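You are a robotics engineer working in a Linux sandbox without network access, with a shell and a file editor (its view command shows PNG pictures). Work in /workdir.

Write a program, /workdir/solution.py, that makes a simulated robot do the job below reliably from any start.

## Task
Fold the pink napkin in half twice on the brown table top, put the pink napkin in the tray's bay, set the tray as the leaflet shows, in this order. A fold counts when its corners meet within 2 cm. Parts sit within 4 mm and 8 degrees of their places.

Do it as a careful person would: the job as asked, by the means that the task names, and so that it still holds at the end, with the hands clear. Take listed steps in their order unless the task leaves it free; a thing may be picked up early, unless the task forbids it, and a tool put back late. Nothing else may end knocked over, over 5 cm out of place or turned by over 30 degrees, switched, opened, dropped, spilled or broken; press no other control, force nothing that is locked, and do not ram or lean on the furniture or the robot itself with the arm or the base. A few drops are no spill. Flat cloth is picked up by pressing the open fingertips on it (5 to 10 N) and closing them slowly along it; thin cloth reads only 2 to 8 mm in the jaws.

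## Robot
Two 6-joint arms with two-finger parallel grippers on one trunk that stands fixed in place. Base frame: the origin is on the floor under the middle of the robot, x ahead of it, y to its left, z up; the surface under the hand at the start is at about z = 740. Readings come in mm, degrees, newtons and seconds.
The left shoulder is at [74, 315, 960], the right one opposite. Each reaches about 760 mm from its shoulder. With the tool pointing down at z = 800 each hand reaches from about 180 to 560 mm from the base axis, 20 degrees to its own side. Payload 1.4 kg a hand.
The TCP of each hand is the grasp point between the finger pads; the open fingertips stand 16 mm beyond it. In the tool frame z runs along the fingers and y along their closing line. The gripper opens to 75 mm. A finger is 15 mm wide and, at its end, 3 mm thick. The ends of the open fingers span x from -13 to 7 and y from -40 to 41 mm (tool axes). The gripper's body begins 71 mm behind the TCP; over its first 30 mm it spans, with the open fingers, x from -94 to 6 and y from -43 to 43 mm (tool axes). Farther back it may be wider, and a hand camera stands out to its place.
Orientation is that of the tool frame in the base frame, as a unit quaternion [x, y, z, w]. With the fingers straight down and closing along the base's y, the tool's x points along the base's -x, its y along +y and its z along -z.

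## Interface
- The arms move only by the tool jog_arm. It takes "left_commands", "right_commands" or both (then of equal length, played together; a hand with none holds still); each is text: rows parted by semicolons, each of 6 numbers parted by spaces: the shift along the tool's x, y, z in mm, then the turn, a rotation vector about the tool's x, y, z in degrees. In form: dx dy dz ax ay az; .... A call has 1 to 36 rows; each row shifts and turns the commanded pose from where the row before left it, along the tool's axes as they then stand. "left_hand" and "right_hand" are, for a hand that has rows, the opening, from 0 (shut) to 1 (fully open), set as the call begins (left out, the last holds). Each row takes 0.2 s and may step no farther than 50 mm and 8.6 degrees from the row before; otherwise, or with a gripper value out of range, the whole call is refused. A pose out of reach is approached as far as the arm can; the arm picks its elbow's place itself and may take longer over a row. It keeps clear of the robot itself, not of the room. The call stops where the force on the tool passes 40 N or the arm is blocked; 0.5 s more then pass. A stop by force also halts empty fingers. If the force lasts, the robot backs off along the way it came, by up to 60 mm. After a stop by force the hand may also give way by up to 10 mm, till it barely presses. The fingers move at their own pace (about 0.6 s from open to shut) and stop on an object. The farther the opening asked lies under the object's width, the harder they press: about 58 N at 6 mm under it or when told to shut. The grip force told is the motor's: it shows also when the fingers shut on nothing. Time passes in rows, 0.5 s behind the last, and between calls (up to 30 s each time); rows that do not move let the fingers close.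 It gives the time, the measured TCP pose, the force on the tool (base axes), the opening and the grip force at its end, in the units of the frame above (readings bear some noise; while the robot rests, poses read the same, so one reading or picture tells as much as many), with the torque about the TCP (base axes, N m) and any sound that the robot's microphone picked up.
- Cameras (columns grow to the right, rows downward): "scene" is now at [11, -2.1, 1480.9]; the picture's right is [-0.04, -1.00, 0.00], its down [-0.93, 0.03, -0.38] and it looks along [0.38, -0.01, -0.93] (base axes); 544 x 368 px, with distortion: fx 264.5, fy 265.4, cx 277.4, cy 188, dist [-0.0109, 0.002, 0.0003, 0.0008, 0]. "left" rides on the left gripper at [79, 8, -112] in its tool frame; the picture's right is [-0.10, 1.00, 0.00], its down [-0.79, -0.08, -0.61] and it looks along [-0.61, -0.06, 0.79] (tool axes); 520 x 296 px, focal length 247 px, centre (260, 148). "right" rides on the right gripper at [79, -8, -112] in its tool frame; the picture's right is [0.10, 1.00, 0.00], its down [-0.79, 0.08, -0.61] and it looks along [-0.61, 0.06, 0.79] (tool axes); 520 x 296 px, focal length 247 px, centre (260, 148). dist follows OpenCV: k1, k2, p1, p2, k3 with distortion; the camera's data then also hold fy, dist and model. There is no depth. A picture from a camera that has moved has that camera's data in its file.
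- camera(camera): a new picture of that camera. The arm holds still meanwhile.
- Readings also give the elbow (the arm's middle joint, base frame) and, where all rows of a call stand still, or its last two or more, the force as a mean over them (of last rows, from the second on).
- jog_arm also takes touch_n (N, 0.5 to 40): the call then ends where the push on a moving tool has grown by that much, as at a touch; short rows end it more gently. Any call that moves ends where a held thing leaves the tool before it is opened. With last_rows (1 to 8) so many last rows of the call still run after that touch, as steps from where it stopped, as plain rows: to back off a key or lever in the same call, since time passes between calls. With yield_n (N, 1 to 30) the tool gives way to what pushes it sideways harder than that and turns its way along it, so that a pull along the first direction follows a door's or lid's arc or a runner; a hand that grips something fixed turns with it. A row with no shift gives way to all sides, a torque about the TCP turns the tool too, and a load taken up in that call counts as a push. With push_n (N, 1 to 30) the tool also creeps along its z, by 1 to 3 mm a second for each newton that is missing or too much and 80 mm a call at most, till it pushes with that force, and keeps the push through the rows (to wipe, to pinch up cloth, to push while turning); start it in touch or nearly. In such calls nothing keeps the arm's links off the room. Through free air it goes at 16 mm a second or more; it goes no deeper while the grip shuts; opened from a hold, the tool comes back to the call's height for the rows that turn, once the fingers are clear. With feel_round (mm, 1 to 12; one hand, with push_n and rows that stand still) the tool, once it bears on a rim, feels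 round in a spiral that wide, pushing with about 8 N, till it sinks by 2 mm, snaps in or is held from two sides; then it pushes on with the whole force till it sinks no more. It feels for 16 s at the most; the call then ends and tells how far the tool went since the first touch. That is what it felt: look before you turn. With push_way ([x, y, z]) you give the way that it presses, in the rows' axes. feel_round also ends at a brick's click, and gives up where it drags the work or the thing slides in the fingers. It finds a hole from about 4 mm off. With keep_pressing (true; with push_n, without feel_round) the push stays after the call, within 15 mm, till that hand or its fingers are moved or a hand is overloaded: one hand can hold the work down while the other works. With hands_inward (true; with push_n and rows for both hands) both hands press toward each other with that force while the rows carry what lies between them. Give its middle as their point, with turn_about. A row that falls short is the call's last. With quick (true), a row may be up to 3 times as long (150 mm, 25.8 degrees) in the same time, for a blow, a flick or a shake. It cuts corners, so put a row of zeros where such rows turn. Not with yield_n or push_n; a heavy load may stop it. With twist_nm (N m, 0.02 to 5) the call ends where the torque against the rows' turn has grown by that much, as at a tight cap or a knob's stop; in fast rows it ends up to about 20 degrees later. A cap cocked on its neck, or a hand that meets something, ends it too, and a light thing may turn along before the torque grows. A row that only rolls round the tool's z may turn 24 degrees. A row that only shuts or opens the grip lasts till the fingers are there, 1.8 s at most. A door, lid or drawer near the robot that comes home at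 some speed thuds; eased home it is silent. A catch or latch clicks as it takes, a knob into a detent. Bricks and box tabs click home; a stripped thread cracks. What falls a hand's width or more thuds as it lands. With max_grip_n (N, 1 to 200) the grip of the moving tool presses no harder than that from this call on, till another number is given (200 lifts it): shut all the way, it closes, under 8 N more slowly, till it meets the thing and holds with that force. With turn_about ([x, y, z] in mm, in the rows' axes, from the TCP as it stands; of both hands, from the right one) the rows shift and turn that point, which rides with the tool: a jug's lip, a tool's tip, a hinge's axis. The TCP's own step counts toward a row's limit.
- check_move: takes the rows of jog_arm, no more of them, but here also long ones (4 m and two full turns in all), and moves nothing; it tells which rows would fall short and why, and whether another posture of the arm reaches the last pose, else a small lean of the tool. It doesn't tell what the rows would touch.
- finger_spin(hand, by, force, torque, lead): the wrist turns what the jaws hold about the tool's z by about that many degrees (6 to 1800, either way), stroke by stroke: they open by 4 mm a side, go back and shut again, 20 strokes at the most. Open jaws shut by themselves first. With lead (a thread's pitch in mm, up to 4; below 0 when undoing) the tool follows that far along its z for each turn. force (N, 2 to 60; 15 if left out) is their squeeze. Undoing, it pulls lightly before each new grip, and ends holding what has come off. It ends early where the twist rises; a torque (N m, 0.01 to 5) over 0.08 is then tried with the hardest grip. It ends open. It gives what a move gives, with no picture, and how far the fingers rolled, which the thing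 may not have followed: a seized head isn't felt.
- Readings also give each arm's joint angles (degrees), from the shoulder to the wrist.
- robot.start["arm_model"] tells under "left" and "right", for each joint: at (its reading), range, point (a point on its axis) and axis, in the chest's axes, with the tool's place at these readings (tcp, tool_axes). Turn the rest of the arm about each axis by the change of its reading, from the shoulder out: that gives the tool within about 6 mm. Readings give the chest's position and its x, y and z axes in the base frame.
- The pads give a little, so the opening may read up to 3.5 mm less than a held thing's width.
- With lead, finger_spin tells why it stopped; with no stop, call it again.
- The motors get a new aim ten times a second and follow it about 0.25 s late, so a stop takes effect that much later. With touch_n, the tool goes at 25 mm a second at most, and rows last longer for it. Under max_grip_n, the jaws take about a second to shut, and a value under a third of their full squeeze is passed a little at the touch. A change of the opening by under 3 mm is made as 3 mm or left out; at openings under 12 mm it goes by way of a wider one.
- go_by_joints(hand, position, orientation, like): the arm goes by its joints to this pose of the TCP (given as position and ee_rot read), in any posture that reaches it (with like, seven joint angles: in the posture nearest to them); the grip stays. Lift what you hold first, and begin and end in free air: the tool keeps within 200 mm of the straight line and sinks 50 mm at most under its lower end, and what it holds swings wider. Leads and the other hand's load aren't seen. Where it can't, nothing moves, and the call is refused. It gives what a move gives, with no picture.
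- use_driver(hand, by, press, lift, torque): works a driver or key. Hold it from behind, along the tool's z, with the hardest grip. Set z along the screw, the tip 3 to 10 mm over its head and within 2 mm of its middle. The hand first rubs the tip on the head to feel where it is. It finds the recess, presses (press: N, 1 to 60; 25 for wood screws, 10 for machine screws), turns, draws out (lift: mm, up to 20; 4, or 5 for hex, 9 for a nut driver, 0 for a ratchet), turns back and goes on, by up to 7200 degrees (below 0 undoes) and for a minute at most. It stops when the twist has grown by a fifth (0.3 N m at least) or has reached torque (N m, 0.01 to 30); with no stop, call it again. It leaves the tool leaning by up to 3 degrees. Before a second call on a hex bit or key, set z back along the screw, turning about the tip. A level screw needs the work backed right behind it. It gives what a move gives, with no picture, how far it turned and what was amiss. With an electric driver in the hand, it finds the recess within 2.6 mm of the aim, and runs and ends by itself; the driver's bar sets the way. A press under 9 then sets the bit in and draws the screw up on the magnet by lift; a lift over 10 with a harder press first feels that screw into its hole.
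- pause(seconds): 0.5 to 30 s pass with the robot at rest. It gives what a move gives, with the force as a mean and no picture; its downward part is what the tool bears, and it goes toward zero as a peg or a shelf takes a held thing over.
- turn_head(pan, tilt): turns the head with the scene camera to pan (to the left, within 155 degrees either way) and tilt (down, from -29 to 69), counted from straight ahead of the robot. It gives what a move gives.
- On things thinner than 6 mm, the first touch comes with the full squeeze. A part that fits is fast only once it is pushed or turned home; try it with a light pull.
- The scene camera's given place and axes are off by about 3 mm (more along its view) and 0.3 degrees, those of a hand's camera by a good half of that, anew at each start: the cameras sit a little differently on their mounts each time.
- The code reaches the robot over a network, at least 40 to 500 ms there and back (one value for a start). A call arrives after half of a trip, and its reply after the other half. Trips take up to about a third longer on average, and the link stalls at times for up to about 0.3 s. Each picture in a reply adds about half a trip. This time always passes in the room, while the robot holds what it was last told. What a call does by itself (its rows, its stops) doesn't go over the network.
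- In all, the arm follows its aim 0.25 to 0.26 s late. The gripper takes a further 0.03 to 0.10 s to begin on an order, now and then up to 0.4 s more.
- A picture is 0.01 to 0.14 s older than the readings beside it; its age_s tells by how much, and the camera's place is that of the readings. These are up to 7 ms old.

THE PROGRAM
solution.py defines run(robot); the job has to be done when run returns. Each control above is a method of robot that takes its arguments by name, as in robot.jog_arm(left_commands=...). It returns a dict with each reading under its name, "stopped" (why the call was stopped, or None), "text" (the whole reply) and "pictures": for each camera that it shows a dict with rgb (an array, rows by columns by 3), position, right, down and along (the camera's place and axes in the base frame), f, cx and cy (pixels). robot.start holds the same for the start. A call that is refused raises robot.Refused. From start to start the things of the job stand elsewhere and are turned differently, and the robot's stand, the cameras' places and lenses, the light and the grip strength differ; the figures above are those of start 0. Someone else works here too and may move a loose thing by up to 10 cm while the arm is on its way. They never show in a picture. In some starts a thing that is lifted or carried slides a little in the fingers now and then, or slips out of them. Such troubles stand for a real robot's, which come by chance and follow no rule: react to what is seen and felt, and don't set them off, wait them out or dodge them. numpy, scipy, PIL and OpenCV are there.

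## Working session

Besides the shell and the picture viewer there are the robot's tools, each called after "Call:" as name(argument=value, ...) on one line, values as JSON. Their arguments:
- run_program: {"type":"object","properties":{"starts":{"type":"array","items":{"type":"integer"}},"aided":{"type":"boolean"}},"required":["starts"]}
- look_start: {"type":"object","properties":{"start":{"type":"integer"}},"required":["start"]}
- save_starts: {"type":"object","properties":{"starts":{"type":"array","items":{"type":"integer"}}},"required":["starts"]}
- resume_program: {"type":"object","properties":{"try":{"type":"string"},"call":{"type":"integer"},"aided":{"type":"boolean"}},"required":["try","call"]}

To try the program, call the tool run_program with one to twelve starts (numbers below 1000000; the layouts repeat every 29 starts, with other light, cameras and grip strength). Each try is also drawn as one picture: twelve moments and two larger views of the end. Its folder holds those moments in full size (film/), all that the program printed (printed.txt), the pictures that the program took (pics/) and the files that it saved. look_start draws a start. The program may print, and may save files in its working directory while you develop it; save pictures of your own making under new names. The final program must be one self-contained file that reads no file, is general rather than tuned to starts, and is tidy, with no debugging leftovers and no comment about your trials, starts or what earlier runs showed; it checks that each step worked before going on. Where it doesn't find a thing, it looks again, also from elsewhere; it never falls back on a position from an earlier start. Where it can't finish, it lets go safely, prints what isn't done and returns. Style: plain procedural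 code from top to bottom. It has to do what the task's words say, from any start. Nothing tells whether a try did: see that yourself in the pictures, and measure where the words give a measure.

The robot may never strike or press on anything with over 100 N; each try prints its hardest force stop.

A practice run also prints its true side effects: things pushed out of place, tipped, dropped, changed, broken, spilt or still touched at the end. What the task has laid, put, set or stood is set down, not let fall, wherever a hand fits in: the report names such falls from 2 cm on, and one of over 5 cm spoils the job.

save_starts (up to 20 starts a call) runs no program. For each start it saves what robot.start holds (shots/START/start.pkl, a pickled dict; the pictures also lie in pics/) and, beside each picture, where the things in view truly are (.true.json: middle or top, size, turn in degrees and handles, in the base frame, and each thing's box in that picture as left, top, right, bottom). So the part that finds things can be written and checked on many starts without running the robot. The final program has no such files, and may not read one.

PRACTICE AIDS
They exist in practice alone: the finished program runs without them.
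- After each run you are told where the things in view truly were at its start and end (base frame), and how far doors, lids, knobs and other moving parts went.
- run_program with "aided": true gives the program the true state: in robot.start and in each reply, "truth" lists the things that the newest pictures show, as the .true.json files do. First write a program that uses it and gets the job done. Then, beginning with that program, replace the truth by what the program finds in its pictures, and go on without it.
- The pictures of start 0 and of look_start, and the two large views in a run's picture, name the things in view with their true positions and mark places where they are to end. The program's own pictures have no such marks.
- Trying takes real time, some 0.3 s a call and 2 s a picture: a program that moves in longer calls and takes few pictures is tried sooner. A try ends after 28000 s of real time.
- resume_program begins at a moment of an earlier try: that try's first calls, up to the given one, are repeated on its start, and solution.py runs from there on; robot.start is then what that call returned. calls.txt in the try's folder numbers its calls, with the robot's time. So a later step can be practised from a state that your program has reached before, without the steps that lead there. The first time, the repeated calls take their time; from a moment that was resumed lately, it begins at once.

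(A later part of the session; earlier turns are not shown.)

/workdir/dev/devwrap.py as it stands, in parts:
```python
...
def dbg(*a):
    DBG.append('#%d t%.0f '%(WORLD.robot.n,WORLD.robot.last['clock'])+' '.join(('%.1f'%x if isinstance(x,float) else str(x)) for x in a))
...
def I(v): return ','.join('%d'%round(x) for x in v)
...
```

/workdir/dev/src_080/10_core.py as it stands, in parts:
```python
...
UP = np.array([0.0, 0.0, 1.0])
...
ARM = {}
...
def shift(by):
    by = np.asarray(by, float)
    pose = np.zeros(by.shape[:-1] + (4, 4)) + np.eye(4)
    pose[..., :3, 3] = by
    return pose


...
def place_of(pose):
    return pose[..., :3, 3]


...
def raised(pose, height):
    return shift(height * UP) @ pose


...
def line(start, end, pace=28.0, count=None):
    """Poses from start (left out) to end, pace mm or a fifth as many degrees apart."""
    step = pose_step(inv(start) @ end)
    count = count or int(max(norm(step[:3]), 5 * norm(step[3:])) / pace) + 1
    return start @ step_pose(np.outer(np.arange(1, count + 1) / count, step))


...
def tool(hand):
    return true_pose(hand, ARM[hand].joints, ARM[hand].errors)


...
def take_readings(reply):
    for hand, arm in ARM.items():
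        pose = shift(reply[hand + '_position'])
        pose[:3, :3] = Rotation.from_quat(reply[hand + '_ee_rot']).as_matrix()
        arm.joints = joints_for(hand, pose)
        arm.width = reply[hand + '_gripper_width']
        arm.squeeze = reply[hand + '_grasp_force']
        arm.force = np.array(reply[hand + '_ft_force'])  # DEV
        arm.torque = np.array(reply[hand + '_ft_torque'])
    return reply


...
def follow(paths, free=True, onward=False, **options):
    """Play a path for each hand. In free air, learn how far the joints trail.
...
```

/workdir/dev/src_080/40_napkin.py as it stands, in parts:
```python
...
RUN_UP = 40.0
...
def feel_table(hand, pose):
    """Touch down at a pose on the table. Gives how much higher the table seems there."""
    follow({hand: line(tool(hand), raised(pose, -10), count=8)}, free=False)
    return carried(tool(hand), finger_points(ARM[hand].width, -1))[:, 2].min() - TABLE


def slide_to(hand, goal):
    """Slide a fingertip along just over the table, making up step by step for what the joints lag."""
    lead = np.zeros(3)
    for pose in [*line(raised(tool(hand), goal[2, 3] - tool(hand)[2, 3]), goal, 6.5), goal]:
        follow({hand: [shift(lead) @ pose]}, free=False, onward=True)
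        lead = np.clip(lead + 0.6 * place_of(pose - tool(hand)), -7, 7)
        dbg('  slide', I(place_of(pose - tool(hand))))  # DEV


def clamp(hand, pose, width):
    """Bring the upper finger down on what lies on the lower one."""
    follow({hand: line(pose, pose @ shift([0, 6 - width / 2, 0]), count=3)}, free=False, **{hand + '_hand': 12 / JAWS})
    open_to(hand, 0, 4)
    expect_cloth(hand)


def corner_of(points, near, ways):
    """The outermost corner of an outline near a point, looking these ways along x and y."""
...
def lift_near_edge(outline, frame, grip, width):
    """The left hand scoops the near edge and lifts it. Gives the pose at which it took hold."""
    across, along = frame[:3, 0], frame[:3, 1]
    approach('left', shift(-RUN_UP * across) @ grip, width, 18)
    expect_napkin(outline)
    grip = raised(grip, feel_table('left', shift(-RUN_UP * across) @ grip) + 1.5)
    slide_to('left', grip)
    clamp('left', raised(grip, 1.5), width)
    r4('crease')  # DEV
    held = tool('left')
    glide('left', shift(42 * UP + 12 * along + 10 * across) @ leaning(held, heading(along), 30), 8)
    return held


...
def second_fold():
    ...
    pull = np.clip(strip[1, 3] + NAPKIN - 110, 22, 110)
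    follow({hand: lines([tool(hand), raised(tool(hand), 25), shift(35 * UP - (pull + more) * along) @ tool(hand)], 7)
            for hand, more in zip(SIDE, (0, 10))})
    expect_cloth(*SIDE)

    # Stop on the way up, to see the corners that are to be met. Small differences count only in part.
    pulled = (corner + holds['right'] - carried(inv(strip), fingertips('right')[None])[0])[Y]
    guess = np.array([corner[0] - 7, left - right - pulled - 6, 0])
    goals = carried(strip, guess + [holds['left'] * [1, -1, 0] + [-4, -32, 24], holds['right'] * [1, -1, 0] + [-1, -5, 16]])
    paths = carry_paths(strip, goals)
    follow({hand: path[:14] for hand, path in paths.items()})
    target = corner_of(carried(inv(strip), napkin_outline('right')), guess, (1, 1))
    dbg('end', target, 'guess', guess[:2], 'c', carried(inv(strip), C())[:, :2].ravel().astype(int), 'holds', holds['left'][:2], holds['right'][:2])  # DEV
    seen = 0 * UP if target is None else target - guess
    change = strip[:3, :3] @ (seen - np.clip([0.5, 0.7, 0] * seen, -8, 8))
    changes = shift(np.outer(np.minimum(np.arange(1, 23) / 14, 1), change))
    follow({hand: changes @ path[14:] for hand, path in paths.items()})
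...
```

```bash
cd /workdir/dev; cat src/60_main.py; cat devwrap.py; cat t101.py
```

```text
# ---------------------------------------------------------------- the job

def put_aside(hand):
    """Set the load down on the table, at a spot where the hand has room, or else where it is."""
    load = ARM[hand].load
    if foot(hand)[2] < TABLE + 110 and ground_at(foot(hand)[None])[0]:
        glide(hand, raised(tool(hand), TABLE + 115 - 55 * (load.kind != 'rose') - foot(hand)[2]), 6, free=False)
    spots = np.vstack([free_spots(load.thing, relay_point())[:4], free_spots(load.thing, foot(hand), 200)[:4]])
    for goals in [shift(spots)] * (load.kind != 'rose') + [lying_poses(load.thing, spots)]:
        tools, rating, _ = best_poses(hand, load.thing, goals, inv(load.pose), load.width + 8, [12, 25])
        for pose in tools[rating > 0][np.argsort(-rating[rating > 0])[:9:4]]:
            if travel(hand, raised(pose, 16)):
                return set_down(hand, pose @ load.pose)
    lower(hand, tool(hand), tool(hand)[2, 3] - TABLE)
    release(hand, load_pose(hand))


def free_hands():
    """After a mishap: set down what is still held, and take both hands up."""
    take_readings(WORLD.robot.pause(seconds=1))
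    for arm in ARM.values():
        arm.push = np.zeros(3)
        if arm.load and not holds_load(arm):
            arm.load = None
    empty = [hand for hand in SIDE if ARM[hand].load is None]
    hanging = {hand: line(tool(hand), raised(tool(hand), TABLE + 40 - fingertips(hand)[2]), 9) for hand in empty
               if holds_cloth(hand) and ARM[hand].squeeze > 5 and fingertips(hand)[2] > TABLE + 50}
    if hanging:
        follow(hanging, free=False)
    for hand in empty:
        if tool(hand)[2, 3] < TABLE + 220:
            let_go(hand, 16)
    for hand in set(SIDE) - set(empty):
        travel(OTHER[hand], parking_pose(OTHER[hand]))
        put_aside(hand)
    park_both()


def troubles():
    """Besides mishaps: calls that the robot refuses, and fits for which a picture shows too little."""
    return Mishap, WORLD.robot.Refused, ValueError, IndexError


def persist(action, attempts=8):
    """Do a step, and try it again after a mishap."""
    for attempt in range(attempts):
        try:
            if attempt:
                free_hands()
                survey(anew=attempt % 2 == 0)
            return action()
        except troubles() as mishap:
            print('A mishap: %s.' % mishap)
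            dbg('MISHAP', mishap, '' if isinstance(mishap, Mishap) else traceback.format_exc())  # DEV
            last = mishap
    raise last


def with_room(cloth_step):
    """Do a step on the napkin. Where the hands lack room, more is cleared away; at last they lean farther."""
    pitches = np.array([0, -6, 10, -14, -25, 20, -35, 30])
    for margin, count in ((30, 3), (55, 4), (85, 4), (85, 6), (85, 8)):
        try:
            clear_around_napkin(margin)
            return cloth_step(pitches[:count])
        except Crowded as crowded:
            dbg('CROWDED', margin)  # DEV
            last = crowded
    raise last


def lay_napkin_out():
    while WORLD.turns_due:
        with_room(turn_napkin_over)


def fold_once():
    lay_napkin_out()
    with_room(first_fold)


def halve(axis, fold):
    """Fold the napkin, unless it is folded along this axis already, and make sure that it is."""
    def is_folded():
        return napkin_frame(find_napkin())[1 + axis] < 0.65 * NAPKIN

    if not is_folded():
        fold()
        if not is_folded():
            raise Mishap('the napkin has not stayed folded')


def get_ready():
    """Find everything on the table, and the errors of both arms."""
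    start_arms(WORLD.robot.start)
    rise_from_start()
    for pan, tilt in ((0, 60), (-10, 64), (8, 56), (0, 67)):
        take_readings(WORLD.robot.turn_head(pan=pan, tilt=tilt))
        scene = look('scene')
        if find_fittings(scene):
            break
    else:
        raise Mishap('the tray is not to be seen')
    find_things([scene], [])
    for hand in SIDE:
        if not any(calibrate(hand, find_napkin()) for _ in range(3)):
            raise Mishap('the %s camera does not agree with the head camera' % hand)
        if hand == 'left':
            survey(anew=True)


def run(robot):
    WORLD.robot = robot
    jobs = [('lay the napkin out', lay_napkin_out),
            ('fold it', lambda: halve(X, fold_once)),
            ('fold it again', lambda: halve(Y, second_fold)),
            ('put it in the bay', put_napkin_in_bay)]
    jobs += [('set the ' + step.kind, lambda step=step: set_part(step)) for step in STEPS]
    done = 0
    try:
        get_ready()
        checkpoint(0)  # DEV
        for _, action in jobs:
            persist(action)
            done += 1
            checkpoint(done)  # DEV
    except troubles() as mishap:
        print('Stopped, because %s. Not done: %s.' % (mishap, ', '.join(name for name, _ in jobs[done:])))
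    for _ in range(3):
        try:
            return free_hands()
        except troubles() as mishap:
            print('A mishap while letting go: %s.' % mishap)

# ================= DEV
import pickle, time, copy, traceback
np.set_printoptions(precision=1,suppress=True,linewidth=170)
class Stop(Exception): pass
CAP=1e9;STOP=99;START=None
LOG=[];TRUTH={};LASTT=[]
class Proxy:
    def __init__(s,r):
        s.r=r;s.start=r.start;s.Refused=r.Refused;s.n=0;s.note('start',{},dict(r.start))
    def note(s,name,kw,r):
        r={k:v for k,v in r.items()}
        if 'clock' in r: s.last=r
        if r.get('truth'): LASTT[:]=r['truth']
        for t in r.get('truth') or []:
            k=t['name'].split()[-1];c=t.get('centre',t.get('top'))
            if k=='flute':
                ks=[q for q in ('flute','flute2') if q in TRUTH]
                d=[norm(np.subtract(TRUTH[q]['centre'],c)) for q in ks]
                k=ks[int(np.argmin(d))] if d and (min(d)<60 or len(d)==2) else ('flute2' if d else 'flute')
            TRUTH[k]=t
        LOG.append((name,kw,r,copy.deepcopy(ARM)))
    def __getattr__(s,name):
        def f(**kw):
            if s.last['clock']>CAP: raise Stop()
            s.n+=1
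            try: r=getattr(s.r,name)(**kw)
            except s.Refused as e:
                s.n-=1;LOG.append((name,kw,{'refused':str(e)},None));dbg('REFUSED',name,str(e)[:150]);raise
            s.note(name,kw,r)
            if r.get('stopped'): dbg('STOPPED',r['stopped'],{k:v for k,v in kw.items() if 'comm' not in k})
            return r
        return f
DBG=[]
def dbg(*a):
    DBG.append('#%d t%.0f '%(WORLD.robot.n,WORLD.robot.last['clock'])+' '.join(('%.1f'%x if isinstance(x,float) else str(x)) for x in a))
def checkpoint(tag):
    if START is not None and isinstance(tag,int) and tag<=START: return
    w={k:v for k,v in vars(WORLD).items() if k!='robot'}
    pickle.dump((WORLD.robot.n,ARM,w,TRUTH),open('ck_%s.pkl'%tag,'wb'));dbg('CHECKPOINT',tag)
    if tag in (1,2,3,4,10): r4('NAP%d'%tag)
    if tag==STOP: look('scene');raise Stop()
def truth_world():
    WORLD.things=[]
    for k,t in TRUTH.items():
        kind=k.rstrip('2');c=np.array(t.get('centre',t.get('top')))
        if kind in PROFILE:
            WORLD.things.append(Record(kind=kind,pose=shift(c)@turn(Z,t['yaw'])@turn(Y,t['tilt'])@shift([0,0,-height_of(kind)/2])))
        if kind=='tray': WORLD.tray=shift([*c[:2],TABLE])@turn(Z,t['yaw']+90)
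        if kind=='leaflet': WORLD.leaflet=shift([*c[:2],TABLE])@turn(Z,t['yaw']+90)@shift([-96,0,0])
_run=globals().get('run')
def run(robot):
    WORLD.robot=Proxy(robot)
    if START is not None:
        global get_ready,persist
        _persist=persist;n=[0]
        def get_ready(): restore()
        def persist(a,*k):
            n[0]+=1
            if n[0]>START: return _persist(a,*k)
    try: (globals().get('body') or _run)(WORLD.robot)
    except Stop: pass
    except Exception: dbg('EXC',*[l.strip()[:110] for l in traceback.format_exc().split('\n') if l.strip() and not set(l.strip())<=set('~^')][-3:])
    finally:
        pickle.dump(LOG,open('log.pkl','wb'));open('dbg.txt','w').write('\n'.join(DBG)+'\n')
LAYOUT={(603,378):0,(278,215):1,(583,229):2,(562,297):3,(503,307):4,(424,164):5,(528,261):6,(493,328):7,(749,272):8,(621,155):9,(356,279):10,(326,409):11,(502,239):12,(342,347):13,(661,153):14,(300,249):15,(758,259):16,(437,183):17,(525,255):18,(363,192):19,(657,259):20,(432,391):21,(733,363):22,(296,235):23,(618,318):24,(591,390):25,(444,197):26,(335,436):27,(672,304):28}
def layout():
    c=TRUTH['bottle']['centre'][:2];return LAYOUT[min(LAYOUT,key=lambda k:norm(np.subtract(k,c)))]
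def nap(tag=''):
    t=TRUTH['napkin'];c=np.array(t['own_corners']);dbg(tag,'NAP',c.astype(int).tolist(),'top',t['top_z'],'open',t['lies_open']);return c
def restore():
    import base64
    st=WORLD.robot.start;cks=[pickle.loads(base64.b64decode(c)) for c in CK]
    n,arm,w,t=min(cks,key=lambda c:sum(norm(place_of(chain(h,c[1][h].joints)[-1])-st[h+'_position']) for h in SIDE) if 'left_position' in st else 0)
    for a in arm.values():
        pass
    ARM.update(arm);vars(WORLD).update(w);TRUTH.update(t);WORLD.robot.n=n
def gaps(tag=''):
    T=nap(tag);d=norm(T[:,None,:2]-T[None,:,:2],axis=-1);dbg('GAPS',d[np.triu_indices(4,1)].round())
def C(): return np.array(TRUTH['napkin']['own_corners']) if AIDED() else np.zeros((4,3))
def r4(tag):
    if not AIDED(): return dbg(tag,[ARM[h].width for h in SIDE])
    c=C();r=c-c[0];d=norm(c[:,None]-c[None],axis=-1)
    s=('c3',r[3].astype(int),'c1',r[1].astype(int),'c2-c1',(c[2]-c[1]).astype(int)) if d.max()>100 else ('x',r[:,0].astype(int),'y',r[:,1].astype(int),'z',r[:,2].astype(int),'MAX',d.max())
    dbg(tag,'c0',c[0].astype(int),*s,'top',TRUTH['napkin']['top_z']-740,[ARM[h].width for h in SIDE])

def true_c(kind,near):
    c=[t for t in LASTT if t['name'].split()[-1]==kind]
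    return min(c,key=lambda t:norm(np.subtract(t['centre'],near))) if c else None
def tell_left(thing,pose,agree,seat):
    t=true_c(thing.kind,middle_of(thing)) if AIDED() else None
    o=['left',thing.kind,'%.2f'%agree,I(place_of(thing.pose-pose))]
    if t is not None: o+=['true',I(np.array(t['centre'])-middle_of(Record(kind=thing.kind,pose=pose))),'t%d'%t['tilt']]
    dbg(*o)
def AIDED(): return bool(TRUTH)
def tell_things():
    o=[]
    for t in WORLD.things:
        if t.seat is None:
            c=middle_of(t);d=min([norm((np.array(u['centre'])-c)[:2]) for k,u in TRUTH.items() if k.rstrip('2')==t.kind],default=-1)
            o.append('%s%s %d/%d %s'%(t.kind[:2],'' if upright(t) else '_',100*t.score,100*t.agree,('%d'%d if d<9 else '!!%d'%d)))
    dbg(len(WORLD.things),' | '.join(o))
def show_plan(thing,p):
    dbg('plan',p.hand,thing.kind,'h%d p%d w%d'%(p.grip[2,3],round(np.degrees(np.arccos(-p.grip[2,2]))),p.width),I(place_of(p.take)[:2]),'to',I(place_of(p.goal)[:2]),'room %d'%p.room)
def true_hole(step):
    T=TRUTH['tray'];return place_of(shift([*T['centre'][:2],TABLE])@turn(Z,T['yaw']+90)@shift([HOLE_X,HOLES[step.hole][0],8+step.rim]))
def true_rel(step):
    est=load_pose('right');h=height_of(step.kind)/2
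    t=true_c(step.kind,place_of(est)+h*UP)
    if t is None: return np.full(3,99.),-1
    return np.array(t['centre'])-h*est[:3,2]-true_hole(step),t['tilt']
def I(v): return ','.join('%d'%round(x) for x in v)
def tell_aim(step,mouth,ahead):
    if not AIDED(): return
    rel,tilt=true_rel(step);dbg('AIM err',I(foot('right')-mouth-step.beyond*ahead-rel),'t%d'%tilt)
def tell_depth(tag,step,mouth,aim=None):
    o='%s %d'%(tag,mouth[2]-foot('right')[2])
    if aim is not None: o+='[%s]'%I((foot('right')-place_of(aim))[:2])
    if AIDED() and LOOKS:
        look('right');rel,tilt=true_rel(step);o+='(%s t%d)'%(I(rel),tilt)
    dbg('D',o)
LOOKS=False
PEEP=False
def peep(tag):
    if PEEP: look('right');dbg('PEEP',tag)
from off import *
import glob,os
for d in sorted(glob.glob('../runs/080*')+glob.glob('../runs/079*')):
    run=os.path.basename(d);Lg=[l for l in load(run) if 'refused' not in l[2]];o=[run[-3:]];last=0
    for l in open(d+'/dbg.txt'):
        if '  slide' in l:
            n=int(l.split()[0][1:])
            if n!=last+1: o+=['| feel %d:'%Lg[n-1][2]['left_ft_force'][2]]
            last=n;o+=['%s/%d'%(l.split()[-1].split(',')[0],Lg[n][2]['left_ft_force'][2])]
    print(*o)
```

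```bash
cd /workdir/dev; python3 t101.py; grep -h -A12 "quarter" ../runs/080_start529/dbg.txt | head -40
```

```text
494 | feel 6: 0/0 2/1 3/0 0/2 3/3 -3/0 -3/0 | feel 12: 0/-1 0/0 1/1 0/0 0/0 -1/0 -2/0 -2/0
495 | feel 4: 3/0 0/0 1/0 0/0 -1/0 1/0 1/1 0/0 | feel 11: 0/-1 1/1 5/5 -2/0 -1/1 -1/0 0/0 -1/1
499 | feel 7: -1/0 0/1 2/3 0/1 1/2 3/4 1/2 -3/1 | feel 9: -1/-1 1/0 4/1 -1/2 1/1 -3/1 -1/1 0/1
501 | feel 4: 0/-1 1/0 1/1 0/0 -2/0 1/2 1/1 0/1 | feel 8: 2/0 0/0 -1/1 -1/0 -1/2 1/1 1/0 0/0
504 | feel 8: -1/0 0/1 2/0 0/1 -1/0 1/0 0/1 0/0 | feel 9: -1/-1 0/1 1/0 1/0 -1/0 0/1 -1/0 -1/0
506 | feel 6: 1/0 -1/0 1/0 2/1 -1/0 1/0 -1/0 0/-1 | feel 7: -2/0 0/0 1/0 1/0 -1/0 0/1 0/1
507 | feel 5: 0/0 -2/0 1/1 2/2 -2/0 0/0 -1/0 1/0 | feel 8: 3/0 -1/1 3/3 5/1 0/1 -5/0 -2/0 -2/0
509 | feel 1: 3/0 0/0 1/1 1/1 0/1 0/1 0/0 -1/0 | feel 11: 2/-1 -1/0 0/1 -1/2 0/0 0/0 0/2 1/1
512 | feel 4: 2/0 0/0 0/0 2/0 -3/0 -1/1 3/1 2/0 | feel 6: 3/-1 -2/0 2/4 0/1 -2/0 1/1 0/0 0/2
514 | feel 6: 2/0 0/0 1/0 -1/0 1/0 0/0 0/1 0/1 | feel 9: -2/0 1/0 4/2 -2/1 -1/0 0/0 0/0 0/1
517 | feel 5: 3/0 -1/0 1/1 0/1 -1/0 1/0 0/0 -1/0 | feel 12: 0/0 0/0 2/2 7/6 11/11 16/16 1/2 -4/1
521 | feel 5: 0/0 0/2 4/1 -1/1 0/1 -1/0 0/0 | feel 10: -2/-1 0/0 1/0 1/1 -1/0 0/0 0/1 0/0
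522 | feel 10: -1/0 0/0 -2/0 0/1 1/0 4/2 -4/0 -2/1 | feel 13: -1/-1 0/0 3/5 1/1 -2/0 -1/0 0/0 0/0
525 | feel 10: 2/0 1/2 1/0 0/0 0/0 -1/0 0/0 0/1 | feel 16: -1/0 1/2 1/2 -1/0 0/1 0/0 -1/0 -1/0
527 | feel 5: 1/0 -1/0 2/1 -1/0 1/1 0/1 0/0 0/0 | feel 11: -2/-1 2/1 1/0 -1/1 -1/0 0/0 -1/0 -1/0
529 | feel 12: 1/0 -1/1 1/2 4/4 5/7 9/12 0/4 0/5 | feel 22: 2/-1 4/9 9/17 13/21 17/24 23/0 21/0 -8/0
532 | feel 5: 1/0 0/5 5/2 0/1 0/0 -2/0 0/0 0/1 | feel 8: 0/0 1/0 -1/0 1/1 1/1 0/0 0/0 -1/0
534 | feel 5: 2/0 1/0 2/4 0/1 -1/0 0/0 0/1 -1/0 | feel 8: -3/0 -1/0 4/3 -3/0 1/0 -1/0 0/1
539 | feel 2: 1/0 0/0 1/0 0/0 1/0 0/0 0/0 0/0 | feel 8: -1/0 0/0 0/0 0/0 1/0 1/0 0/0 0/0
540 | feel 4: 1/-1 -2/0 2/0 1/0 0/0 0/0 0/1 | feel 9: -1/0 1/1 2/0 0/0 0/1 0/0 -1/1 0/-1
542 | feel 8: 2/-1 2/0 4/0 4/0 -5/1 0/0 2/0 0/2 | feel 12: -2/0 1/1 7/7 12/13 -5/2 -4/0 -2/-1
544 | feel 9: 1/0 0/1 2/1 1/1 1/1 1/0 -1/1 -2/1 | feel 15: 1/0 0/0 5/6 10/14 14/17 19/20 24/21 -5/1
547 | feel 6: 2/0 0/0 0/0 -1/0 0/0 -1/0 1/0 0/0 | feel 6: -2/-1 1/0 -1/0 0/0 1/0 0/0 1/0 -1/0
548 | feel 4: 4/0 1/0 2/0 3/0 -1/0 -1/0 0/1 0/0 | feel 12: -1/0 2/4 1/5 3/5 6/5 0/3 -4/2 -3/2
#190 t423 quarter [355.8   9.1 740. ] [435.2   9.3 740. ] 163.2 156.6
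#195 t435 still 103 0.4
#197 t439   slide 2,0,-3
#198 t440   slide 4,-1,0
#199 t441   slide 9,-1,0
#200 t442   slide 13,-1,1
#201 t443   slide 17,-1,2
#202 t444 STOPPED stopped in row 2 (left hand): the force on the tool passed its limit at 42 N (the readings are from after the stop); the commanded pose is now the measured one {}
#202 t444   slide 23,-1,1
#203 t446 STOPPED stopped in row 2 (left hand): the force on the tool passed its limit at 42 N (the readings are from after the stop); the commanded pose is now the measured one {}
#203 t446   slide 21,-1,1
#204 t447   slide -8,4,-7
#206 t450 crease [1.6, 20.0]
```

```bash
cd /workdir/dev; python3 - <<'E'
import re
p='src/40_napkin.py';s=open(p).read()
old=s[s.index('def slide_to(hand, goal):'):s.index('def clamp(')]
new='''def slide_to(hand, goal):
    """Slide a fingertip along just over the table, making up step by step for what the joints lag.

    Where it catches on the table, it goes on a little higher. Gives the pose that it came to aim at.
    """
    lead, rise = np.zeros(3), 0
    for pose in [*line(raised(tool(hand), goal[2, 3] - tool(hand)[2, 3]), goal, 6.5), goal]:
        follow({hand: [shift(lead + rise * UP) @ pose]}, free=False, onward=True)
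        lag = place_of(raised(pose, rise) - tool(hand))
        lead = np.clip(lead + 0.6 * lag, -7, 7)
        if norm(lag[:2]) > 3.5 and ARM[hand].force[Z] > 5.5:
            rise = min(rise + 2, 6)
        dbg('  slide', I(lag), rise)  # DEV
    return raised(goal, rise)


'''
s=s.replace(old,new)
s=s.replace('''    grip = raised(grip, feel_table('left', shift(-RUN_UP * across) @ grip) + 1.5)
    slide_to('left', grip)
''','''    height = feel_table('left', shift(-RUN_UP * across) @ grip) + 1.5
    grip = slide_to('left', raised(grip, height))
''')
s=s.replace("+ [-1, -5, 16]])","+ [-1, -2, 16]])")
open(p,'w').write(s)
p='src/10_core.py';s=open(p).read()
s=s.replace("arm.force = np.array(reply[hand + '_ft_force'])  # DEV","arm.force = np.array(reply[hand + '_ft_force'])")
open(p,'w').write(s)
E
diff -r src src_080; cat src/20_plan.py src/30_vision.py
```

```text
diff -r src/10_core.py src_080/10_core.py
193c193
<         arm.force = np.array(reply[hand + '_ft_force'])
---
>         arm.force = np.array(reply[hand + '_ft_force'])  # DEV
diff -r src/40_napkin.py src_080/40_napkin.py
292,296c292,293
<     """Slide a fingertip along just over the table, making up step by step for what the joints lag.
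< 
<     Where it catches on the table, it goes on a little higher. Gives the pose that it came to aim at.
<     """
<     lead, rise = np.zeros(3), 0
---
>     """Slide a fingertip along just over the table, making up step by step for what the joints lag."""
>     lead = np.zeros(3)
298,304c295,297
<         follow({hand: [shift(lead + rise * UP) @ pose]}, free=False, onward=True)
<         lag = place_of(raised(pose, rise) - tool(hand))
<         lead = np.clip(lead + 0.6 * lag, -7, 7)
<         if norm(lag[:2]) > 3.5 and ARM[hand].force[Z] > 5.5:
<             rise = min(rise + 2, 6)
<         dbg('  slide', I(lag), rise)  # DEV
<     return raised(goal, rise)
---
>         follow({hand: [shift(lead) @ pose]}, free=False, onward=True)
>         lead = np.clip(lead + 0.6 * place_of(pose - tool(hand)), -7, 7)
>         dbg('  slide', I(place_of(pose - tool(hand))))  # DEV
328,329c321,322
<     height = feel_table('left', shift(-RUN_UP * across) @ grip) + 1.5
<     grip = slide_to('left', raised(grip, height))
---
>     grip = raised(grip, feel_table('left', shift(-RUN_UP * across) @ grip) + 1.5)
>     slide_to('left', grip)
394c387
<     goals = carried(strip, guess + [holds['left'] * [1, -1, 0] + [-4, -32, 24], holds['right'] * [1, -1, 0] + [-1, -2, 16]])
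---
>     goals = carried(strip, guess + [holds['left'] * [1, -1, 0] + [-4, -32, 24], holds['right'] * [1, -1, 0] + [-1, -5, 16]])

# ---------------------------------------------------------------- shapes and free space

# The round things as (height, radius) from the foot up.
PROFILE = {
    'flute': [(0, 19), (20, 19), (65, 22.5), (85, 22.5), (118, 20.5)],
    'sleeve': [(0, 30.3), (44, 30.3)],
    'bottle': [(0, 26), (95, 26), (130, 15.5), (146, 12.7), (168, 12.3), (171, 13.6), (184, 13.6)],
    'vase': [(0, 16), (48, 16), (70, 7.7), (84, 9.2)],
    'rose': [(0, 2.7), (100, 2.7), (108, 16.5), (116, 11)],
    'block': [(0, 39), (43, 39)],
}
# A finger's sections as (z, least x, thickness) in the tool frame.
FINGER = np.array([(16, -9, 3), (4, -17, 4.5), (-8, -27, 7), (-20, -40, 11), (-32, -55, 16),
                   (-44, -74, 22), (-56, -88, 24), (-68, -88, 24)], float)
# Middles of the balls that make up the wrist, in the knuckle's frame.
KNUCKLE = np.array([(-37, 0, 0), (-37, 0, 45), (0, 0, 35), (0, 0, 60)], float)
TABLE_HALF = np.array([370.0, 640.0])
# In the tray's frame, whose origin lies on the table under its middle.
TRAY_HALF, TRAY_FLOOR = np.array([140.0, 132.0]), 8.0
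WALL_TOP, NAPKIN_TOP = 20.0, 36.0
RAIL_FRONT, RAIL_TOP = 63.7, 28.0
HOLE_X = 101.9
HOLES = {'left flute': (102.0, 19.7), 'sleeve': (32.0, 30.7), 'vase': (-39.05, 16.73),
         'right flute': (-102.0, 19.7)}


def height_of(kind):
    return PROFILE[kind][-1][0]


def radius_at(kind, height):
    return np.interp(height, *np.transpose(PROFILE[kind]))


def finger_points(width, side):
    return np.array([(x, side * (width / 2 + out), z) for z, least, thick in FINGER
                     for x in np.linspace(least, 6, int((6 - least) / 16) + 2)
                     for out in (0, thick)])


def hand_balls(width):
    """The gripper with its camera as balls (x, y, z, radius) in the tool frame."""
    balls = [(*point, 0) for side in (1, -1) for point in finger_points(width, side)]
    balls += [(x, y, -76, 14) for x in (-80, -56, -32, -8) for y in (-32, -11, 11, 32)]
    balls += [(-44, 0, z, 34) for z in (-105, -135)] + [(-44, 0, -166, 45)]
    balls += [(x, 0, -132, 9) for x in (0, 20, 40, 60)]
    balls += [(x, y, z, 11) for x, z in ((77, -127), (94, -114), (98, -120), (82, -133))
              for y in (-20, 0, 20)]
    return np.array(balls, float)


def load_balls(load):
    """What the hand holds as balls in the tool frame."""
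    heights = np.linspace(0, height_of(load.kind), int(height_of(load.kind) / 20) + 2)
    points = [radius_at(load.kind, z) * level(angle) + z * UP
              for z in heights for angle in range(0, 360, 36)]
    return np.c_[carried(load.pose, np.array(points)), np.zeros(len(points))]


def gap_to_thing(thing, points):
    local = (points - place_of(thing.pose)) @ thing.pose[:3, :3]
    along = local[..., 2]
    aside = np.hypot(local[..., 0], local[..., 1]) - radius_at(thing.kind, along)
    beyond = np.maximum(-along, along - height_of(thing.kind))
    return np.where((aside > 0) & (beyond > 0), np.hypot(aside, beyond), np.maximum(aside, beyond))


def gap_to_box(pose, low, high, points):
    local = (points - place_of(pose)) @ pose[:3, :3]
    return np.maximum(low - local, local - high).max(-1)


def gap_to_edge(points):
    """How far points lie within the table's top."""
    return (TABLE_HALF - abs(points[..., :2] - WORLD.table[:2])).min(-1)


def ground_at(points):
    """How high over the table a thing rests at these points."""
    local = carried(inv(WORLD.tray), points)
    on_tray = (abs(local[..., :2]) < TRAY_HALF).all(-1)
    return on_tray * np.where(local[..., 0] > RAIL_FRONT, RAIL_TOP, TRAY_FLOOR + 6)


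def gap_to_fittings(points):
    """Distance to the robot's base plate, the leaflet and the tray."""
    bay_top = NAPKIN_TOP if WORLD.mind_napkin else WALL_TOP
    gaps = [gap_to_box(np.eye(4), [-200, -430, 850], [160, 430, 872], points),
            gap_to_box(WORLD.leaflet @ turn(Y, 36), [0, -215, -20], [200, 215, 335], points),
            gap_to_box(WORLD.tray, [*-TRAY_HALF, -9], [RAIL_FRONT, TRAY_HALF[1], bay_top], points),
            gap_to_box(WORLD.tray, [RAIL_FRONT, -TRAY_HALF[1], -9], [*TRAY_HALF, RAIL_TOP], points)]
    return np.min(gaps, 0)


def body_points(hand, poses, width, load=None):
    """Middles and radii of the balls that make up hand, load and forearm at each pose."""
    balls = hand_balls(width)
    if load is not None:
        balls = np.vstack([balls, load_balls(load)])
    elbow, wrist, knuckle, _ = chain(hand, joints_for(hand, poses))
    forearm = np.stack([place_of(wrist + share * (elbow - wrist)) for share in (0, 0.2, 0.4, 0.7)], -2)
    links = [carried(poses, balls[:, :3]), forearm, carried(knuckle, KNUCKLE)]
    return np.concatenate(links, -2), np.r_[balls[:, 3], np.full(4 + len(KNUCKLE), 43)]


def gap_between(first, second):
    """The least distance between two sets of balls."""
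    (points, radii), (others, other_radii) = ((p[..., r > 0, :], r[r > 0]) for p, r in (first, second))
    spans = norm(points[..., :, None, :] - others[..., None, :, :], axis=-1)
    return (spans - radii[:, None] - other_radii).min((-1, -2))


def clearance(hand, poses, width=JAWS, load=None, but=(), table=0.0, fittings=0.0, other=None, slack=2):
    """Room around the arm at each pose. The table and the fittings count as that much farther.

    The other hand stands where it is, or at the poses given.
    """
    points, radii = body_points(hand, poses, width, load)
    gaps = [points[..., 2] - TABLE + table, gap_to_fittings(points) + fittings]
    gaps += [gap_to_thing(thing, points) for thing in WORLD.things
             if not any(thing is one for one in but)]
    room = (np.min(gaps, 0) - radii).min(-1)
    elbow = place_of(chain(hand, joints_for(hand, poses))[0])
    upper_arm = root(hand) + np.array([[0, -60], [0, 0], [0.2, 0], [0.4, 0], [0.6, 0]]) @ np.stack([elbow - root(hand), 0 * elbow + UP], -2)
    room = np.minimum(room, gap_between((points[..., :-8, :], radii[:-8]), (upper_arm, np.full(5, 58))))
    other = tool(OTHER[hand]) if other is None else other
    if norm(place_of(poses) - place_of(other), axis=-1).min(initial=999) < 500:
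        room = np.minimum(room, gap_between((points, radii), body_points(OTHER[hand], other, width)))
    return np.where(leeway(hand, poses) > slack, room, -99)


def route(hand, goal, room):
    """The shortest way, keeping low with a load, that leaves this much room."""
    arm, start = ARM[hand], tool(hand)
    ends = place_of(np.array([start, goal]))
    end_room = clearance(hand, np.array([start, goal]), arm.width, arm.load, table=12, slack=-99)
    end_room = np.maximum(end_room, [-40, -8]) - 2
    rng, slack = np.random.default_rng(len(WORLD.things)), min(2, leeway(hand, start) - 1)
    ways = [(0, [start, goal])]
    # Half way there, as the crow flies or as the joints go: the wrist may have to turn the long way round.
    middles = line(start, goal, count=2)[0], chain(hand, (joints_for(hand, start) + joints_for(hand, goal)) / 2)[-1]
    for spread in rng.uniform(0, 1, 1500):
        top = ends[:, 2].min() + rng.uniform(0, 300) * spread ** 0.5
        way = [start]
        for share, pose in zip((0, 0.5, 1), (start, middles[rng.integers(2)], goal)):
            point = place_of(pose) + rng.normal(0, (130 if share == 0.5 else 35) * spread, 3)
            point[2] = max(top, place_of(pose)[2])
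            if arm.load is None and share != 0.5:
                pose = pose @ turn(Y, rng.normal(0, 25 * spread)) @ turn(Z, rng.normal(0, 25 * spread))
            way.append(shift(point - place_of(pose)) @ pose)
        way.append(goal)
        length = norm(np.diff(place_of(np.array(way)), axis=0), axis=1).sum()
        ways.append((length + 150 * spread + (4 * (top - ends[:, 2].min()) if arm.load else 0), way))
    for _, way in sorted(ways, key=lambda entry: entry[0]):
        if leeway(hand, np.array(way[1:])).min() < slack:
            continue
        path = lines(way, 16)
        from_ends = norm(place_of(path)[:, None] - ends, axis=-1)
        need = end_room + 0.12 * from_ends + np.clip(-10 - end_room, 0, 0.4 * from_ends)
        need = np.minimum(room, need.min(1))
        if all((clearance(hand, path[k::4], arm.width, arm.load, table=12, slack=slack) >= need[k::4]).all()
               for k in range(min(4, len(path)))):
            return way
    return None


def travel(hand, goal, within=None, rooms=(25, 15, 8, 2), **options):
    """Go to a pose around all that stands on the table, if there is a way."""
    for room in rooms:
        way = route(hand, goal, room)
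        if way:
            follow({hand: lines(way, 18 if ARM[hand].load else 32)}, **options)
            if within:
                settle({hand: goal}, within)
            return True
    return False


def reach_for(hand, goal, within=2.0, **options):
    if not travel(hand, goal, within, **options):
        raise Mishap('the %s hand finds no way' % hand)


def parking_pose(hand):
    return tool_pose([230, 480 * SIDE[hand], 1020], 45 * SIDE[hand], 20)


def park(hand):
    """Take the hand up and out of the head camera's view."""
    if norm(place_of(tool(hand) - parking_pose(hand))) > 30:
        reach_for(hand, parking_pose(hand), None, rooms=(25, 15, 8, 0, -8))
        renew_aim(hand)


def park_both():
    for hand in sorted(SIDE, key=lambda hand: -tool(hand)[2, 3]):
        park(hand)


def rise_from_start():
    """Before anything is known: straight up, then aside, high above the table."""
    ways = {}
    for hand in SIDE:
        start = tool(hand)
        high = tool_pose([*place_of(start)[:2], 1025], bearing(hand, place_of(start)) / 2, 20)
        ways[hand] = lines([start, high, parking_pose(hand)])
    follow(ways, left_hand=1.0, right_hand=1.0)
    for hand in SIDE:
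        renew_aim(hand)


# ---------------------------------------------------------------- pictures

def camera_pose(view, errors):
    return true_pose(view.camera, view.joints, errors) @ shift(errors[9:]) @ view.mount


def project(view, points, pose=None):
    local = carried(inv(view.pose if pose is None else pose), points.reshape(-1, 3))
    flat = local[:, :2] / np.maximum(local[:, 2:], 1)
    flat = flat * (1 + view.bulge * np.minimum((flat ** 2).sum(1, keepdims=True), 3))
    return (flat * view.focal + view.centre).reshape(points.shape[:-1] + (2,))


def on_plane(view, pixels, height, pose=None):
    """Where the rays of these pixels meet a level plane."""
    pose = view.pose if pose is None else pose
    flat = (pixels - view.centre) / view.focal
    flat = flat / (1 + view.bulge * (flat ** 2).sum(-1, keepdims=True))
    rays = flat @ pose[:3, :2].T + pose[:3, 2]
    return place_of(pose) + rays * (height - pose[2, 3]) / np.minimum(rays[..., 2:], -0.02)


def sample(image, pixels, outside=0.0):
    count = pixels.size // 2
    grid = np.resize(pixels.astype(np.float32), (count // 1000 + 1, 1000, 2))
    values = cv2.remap(image.astype(np.float32), grid, None, cv2.INTER_LINEAR,
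                       borderMode=cv2.BORDER_CONSTANT, borderValue=(outside,) * 4)
    return values.reshape((-1,) + image.shape[2:])[:count].reshape(pixels.shape[:-1] + image.shape[2:])


def covered(view, point_sets, grow=0):
    """The mask of the convex hulls of these point sets."""
    mask = np.zeros(view.rgb.shape[:2], np.uint8)
    for points in point_sets:
        pixels = np.clip(project(view, points), -3000, 3000).round().astype(np.int32)
        cv2.fillConvexPoly(mask, cv2.convexHull(pixels), 1)
    return cv2.dilate(mask, np.ones((2 * grow + 1,) * 2, np.uint8)) > 0


def look(camera):
    """A picture with its camera's true pose and a mask of what the own fingers hide."""
    raw = WORLD.robot.camera(camera=camera)['pictures'][camera]
    pose = shift(raw['position'])
    pose[:3, :3] = np.transpose([raw['right'], raw['down'], raw['along']])
    view = Record(camera=camera, rgb=np.asarray(raw['rgb'], np.float32), pose=pose,
                  focal=np.array([raw['f'], raw.get('fy', raw['f'])]),
                  centre=np.array([raw['cx'], raw['cy']]), bulge=raw.get('dist', [0])[0])
    view.hidden = np.zeros(view.rgb.shape[:2], bool)
    if camera in ARM:
        arm = ARM[camera]
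        view.joints, view.mount = arm.joints, inv(chain(camera, arm.joints)[-1]) @ pose
        view.pose = camera_pose(view, arm.errors)
        fingers = [finger_points(arm.width, side) for side in (1, -1)]
        pieces = [points[abs(points[:, 2] - z) < 7] for points in fingers for z in FINGER[1:, 0] + 6]
        pieces.append(np.array(list(product((-88, 8), (-50, 50), (-62, -90)))))
        view.hidden = covered(view, [carried(tool(camera), points) for points in pieces], 5)
    for hand in set(SIDE) - {camera}:
        points, radii = body_points(hand, tool(hand), ARM[hand].width)
        depths = carried(inv(view.pose), points)[:, 2]
        mask = view.hidden.astype(np.uint8)
        for pixel, radius, depth in zip(project(view, points), radii + 7, depths):
            if depth > 40:
                cv2.circle(mask, tuple(int(v) for v in pixel), int(radius * view.focal[0] / depth), 1, -1)
        view.hidden = mask > 0
    return view


def find_edges(view, image, pixels, normals, reach, blocked=None, rising=None):
    """Along each normal, where the image rises most steeply, and by how much a pixel.

    In an image of several planes any change counts, except at the pixels marked as rising.
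    """
    steps = np.arange(-reach - 0.5, reach + 0.51, 0.25)
    spots = pixels[:, None] + steps[:, None] * normals[:, None]
    values = sample(image, spots)
    slopes = values[:, 4:] - values[:, :-4]
    if image.ndim == 3:
        slopes = np.where(rising[:, None], slopes.sum(-1), norm(slopes, axis=-1))
    best = slopes.argmax(1)
    good = sample(view.hidden if blocked is None else blocked, spots, 1.0).max(1) == 0
    good &= (best > 0) & (best < slopes.shape[1] - 1)
    return pixels + steps[2:-2][best, None] * normals, slopes.max(1) * good


def tints(view, blur=0.8):
    """Log ratios of red to green and of blue to green, and the log brightness."""
    logs = np.log(cv2.GaussianBlur(view.rgb, (0, 0), blur) + 4)
    return np.dstack([logs[..., 0] - logs[..., 1], logs[..., 2] - logs[..., 1], logs.mean(-1)])


# ---------------------------------------------------------------- the napkin's outline

def true_tints(view):
    """Tints against the robot's own grey, which fills the foot of every picture."""
    colours = tints(view)
    return np.moveaxis(colours - np.median(colours[-30:, 200:320], (0, 1)), -1, 0)


def napkin_mask(view):
    red, blue, bright = true_tints(view)
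    pink = (red + blue > 0.14) & (blue > -0.07) & (red > 0.07) & (red < 0.62) & (bright > 0.2) & ~view.hidden
    pink = cv2.morphologyEx(pink.astype(np.uint8), cv2.MORPH_OPEN, np.ones((3, 3)))
    count, labels, stats, _ = cv2.connectedComponentsWithStats(pink, connectivity=4)
    sizes = stats[1:, cv2.CC_STAT_AREA]
    return np.isin(labels, 1 + np.flatnonzero(sizes > max(150, 0.08 * sizes.max(initial=0))))


def napkin_edge(view):
    """Pixels along the napkin's outline, in order. Seen from the head, the arms may cross it."""
    mask = napkin_mask(view)
    contours = cv2.findContours(mask.astype(np.uint8), cv2.RETR_EXTERNAL, cv2.CHAIN_APPROX_NONE)[0]
    if not contours:
        return np.zeros((0, 2))
    pixels = np.vstack(contours)[:, 0].astype(float)
    rise = np.gradient(cv2.GaussianBlur(mask.astype(np.float32), (0, 0), 2))
    inward = unit(sample(np.dstack(rise[::-1]), pixels))
    image = cv2.GaussianBlur(view.rgb[..., 0] + view.rgb[..., 2], (0, 0), 0.7)
    pixels, steep = find_edges(view, image, pixels, inward, 3)
    red, blue, _ = true_tints(view)
    on_wood = sample(red - blue, pixels - 3 * inward) > 0.17
    at_edge = gap_to_edge(on_plane(view, pixels, TABLE)) < 25
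    return pixels[(steep > 0.35 * np.percentile(steep, 80) + 3) & (on_wood | at_edge | (view.camera in ARM))]


# ---------------------------------------------------------------- calibration

def outline_field(outline):
    """A function that gives the signed distance of points from a closed outline."""
    middle = outline.mean(0)[:2]
    mask = np.zeros((1400, 1400), np.uint8)
    cv2.fillPoly(mask, [((outline[:, :2] - middle) * 32 + 700 * 16).round().astype(np.int32)], 1, shift=4)
    field = cv2.distanceTransform(1 - mask, cv2.DIST_L2, 0) - cv2.distanceTransform(mask, cv2.DIST_L2, 0)
    field = cv2.GaussianBlur(field.astype(float) / 2, (0, 0), 4)
    return lambda points: map_coordinates(
        field, ((points[:, :2] - middle) * 2 + 700).T[::-1], order=1, mode='nearest')


def fit_errors(hand, views, outline):
    """Fit the arm's errors so that its views of the napkin agree with the head camera's.

    The head camera's outline is coarse, so it may swell as a whole and at each of some knots.
    """
    field, middle, knots = outline_field(outline), outline.mean(0), np.arange(0, 360, 12)
    spread = np.r_[np.full(6, 3.0), 6, 6, 4, np.full(3, 1.7), 2.0, np.full(len(knots), 0.8)]

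    def misses(guess):
        gaps = []
        for view in views:
            points = on_plane(view, view.edge, TABLE + 1.5, camera_pose(view, guess[:12]))
            swell = guess[12] + np.interp(heading(points - middle), knots, guess[13:], period=360)
            sharpness = 100 * (view.pose[2, 3] - TABLE) / ((points - place_of(view.pose)) ** 2).sum(1)
            gaps.append((field(points) - swell) * sharpness)
        return np.r_[np.concatenate(gaps), 0.4 * guess / spread]

    guess = np.zeros(len(spread))
    for scale in (10, 3, 1, 0.3):
        guess = least_squares(lambda g: soften(misses(g), scale, len(spread)), guess,
                              x_scale=spread, ftol=1e-3, max_nfev=25).x
    return guess[:12], 3 * np.median(abs(misses(guess)[:-len(spread)]))


def soften(misses, scale, priors=0):
    """Residuals whose squares give a Cauchy loss; the last ones, the priors, stay as they are."""
    soft = np.sign(misses) * scale * np.sqrt(np.log1p((misses / scale) ** 2))
    return np.where(np.arange(len(misses)) < len(misses) - priors, soft, misses)


def peek(hand, target, yaw=0, pitch=5, roll=0, distance=360, room=45, slant=31):
    """A picture from about this side that has the target at a slant to the fingers."""
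    tries = np.array(list(product((0, -20, 20, -45, 45), (0, 10, 20, 30, 45, -10), (0, 50, 100, 160, -40))))
    back = CAMERA + (distance + tries[:, 2:]) * turn(Y, -slant)[:3, 2]
    poses = tool_pose(target, bearing(hand, target) + yaw + tries[:, 0], pitch + tries[:, 1], roll) @ shift(-back)
    cost = abs(tries) @ [1, 1, 0.2]
    usable = (clearance(hand, poses) > room) & (leeway(hand, poses) > 7)
    for pose in poses[usable][cost[usable].argsort()][:3]:
        if travel(hand, pose, rooms=(room, 0.7 * room), **{hand + '_hand': 1.0}):
            return look(hand)
    return None


def calibrate(hand, outline):
    """Find the arm's errors from pictures of the flat napkin."""
    middle, views = (outline.max(0) + outline.min(0)) / 2, []
    for side in ((0, 5, 0), (45, 25, 0), (0, 35, 0), (-45, 25, 0), (0, 15, -60), (0, -15, 0), (0, 15, 60)):
        view = peek(hand, middle, *side)
        if view:
            view.edge = napkin_edge(view)[::3]
            views += [view] * (len(view.edge) > 40)
    if len(views) < 4:
        return False
    ARM[hand].errors, miss = fit_errors(hand, views, outline)
    dbg('cal', hand, len(views), ARM[hand].errors, 'miss %.2f' % miss)  # DEV
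    return miss < 1.5
```

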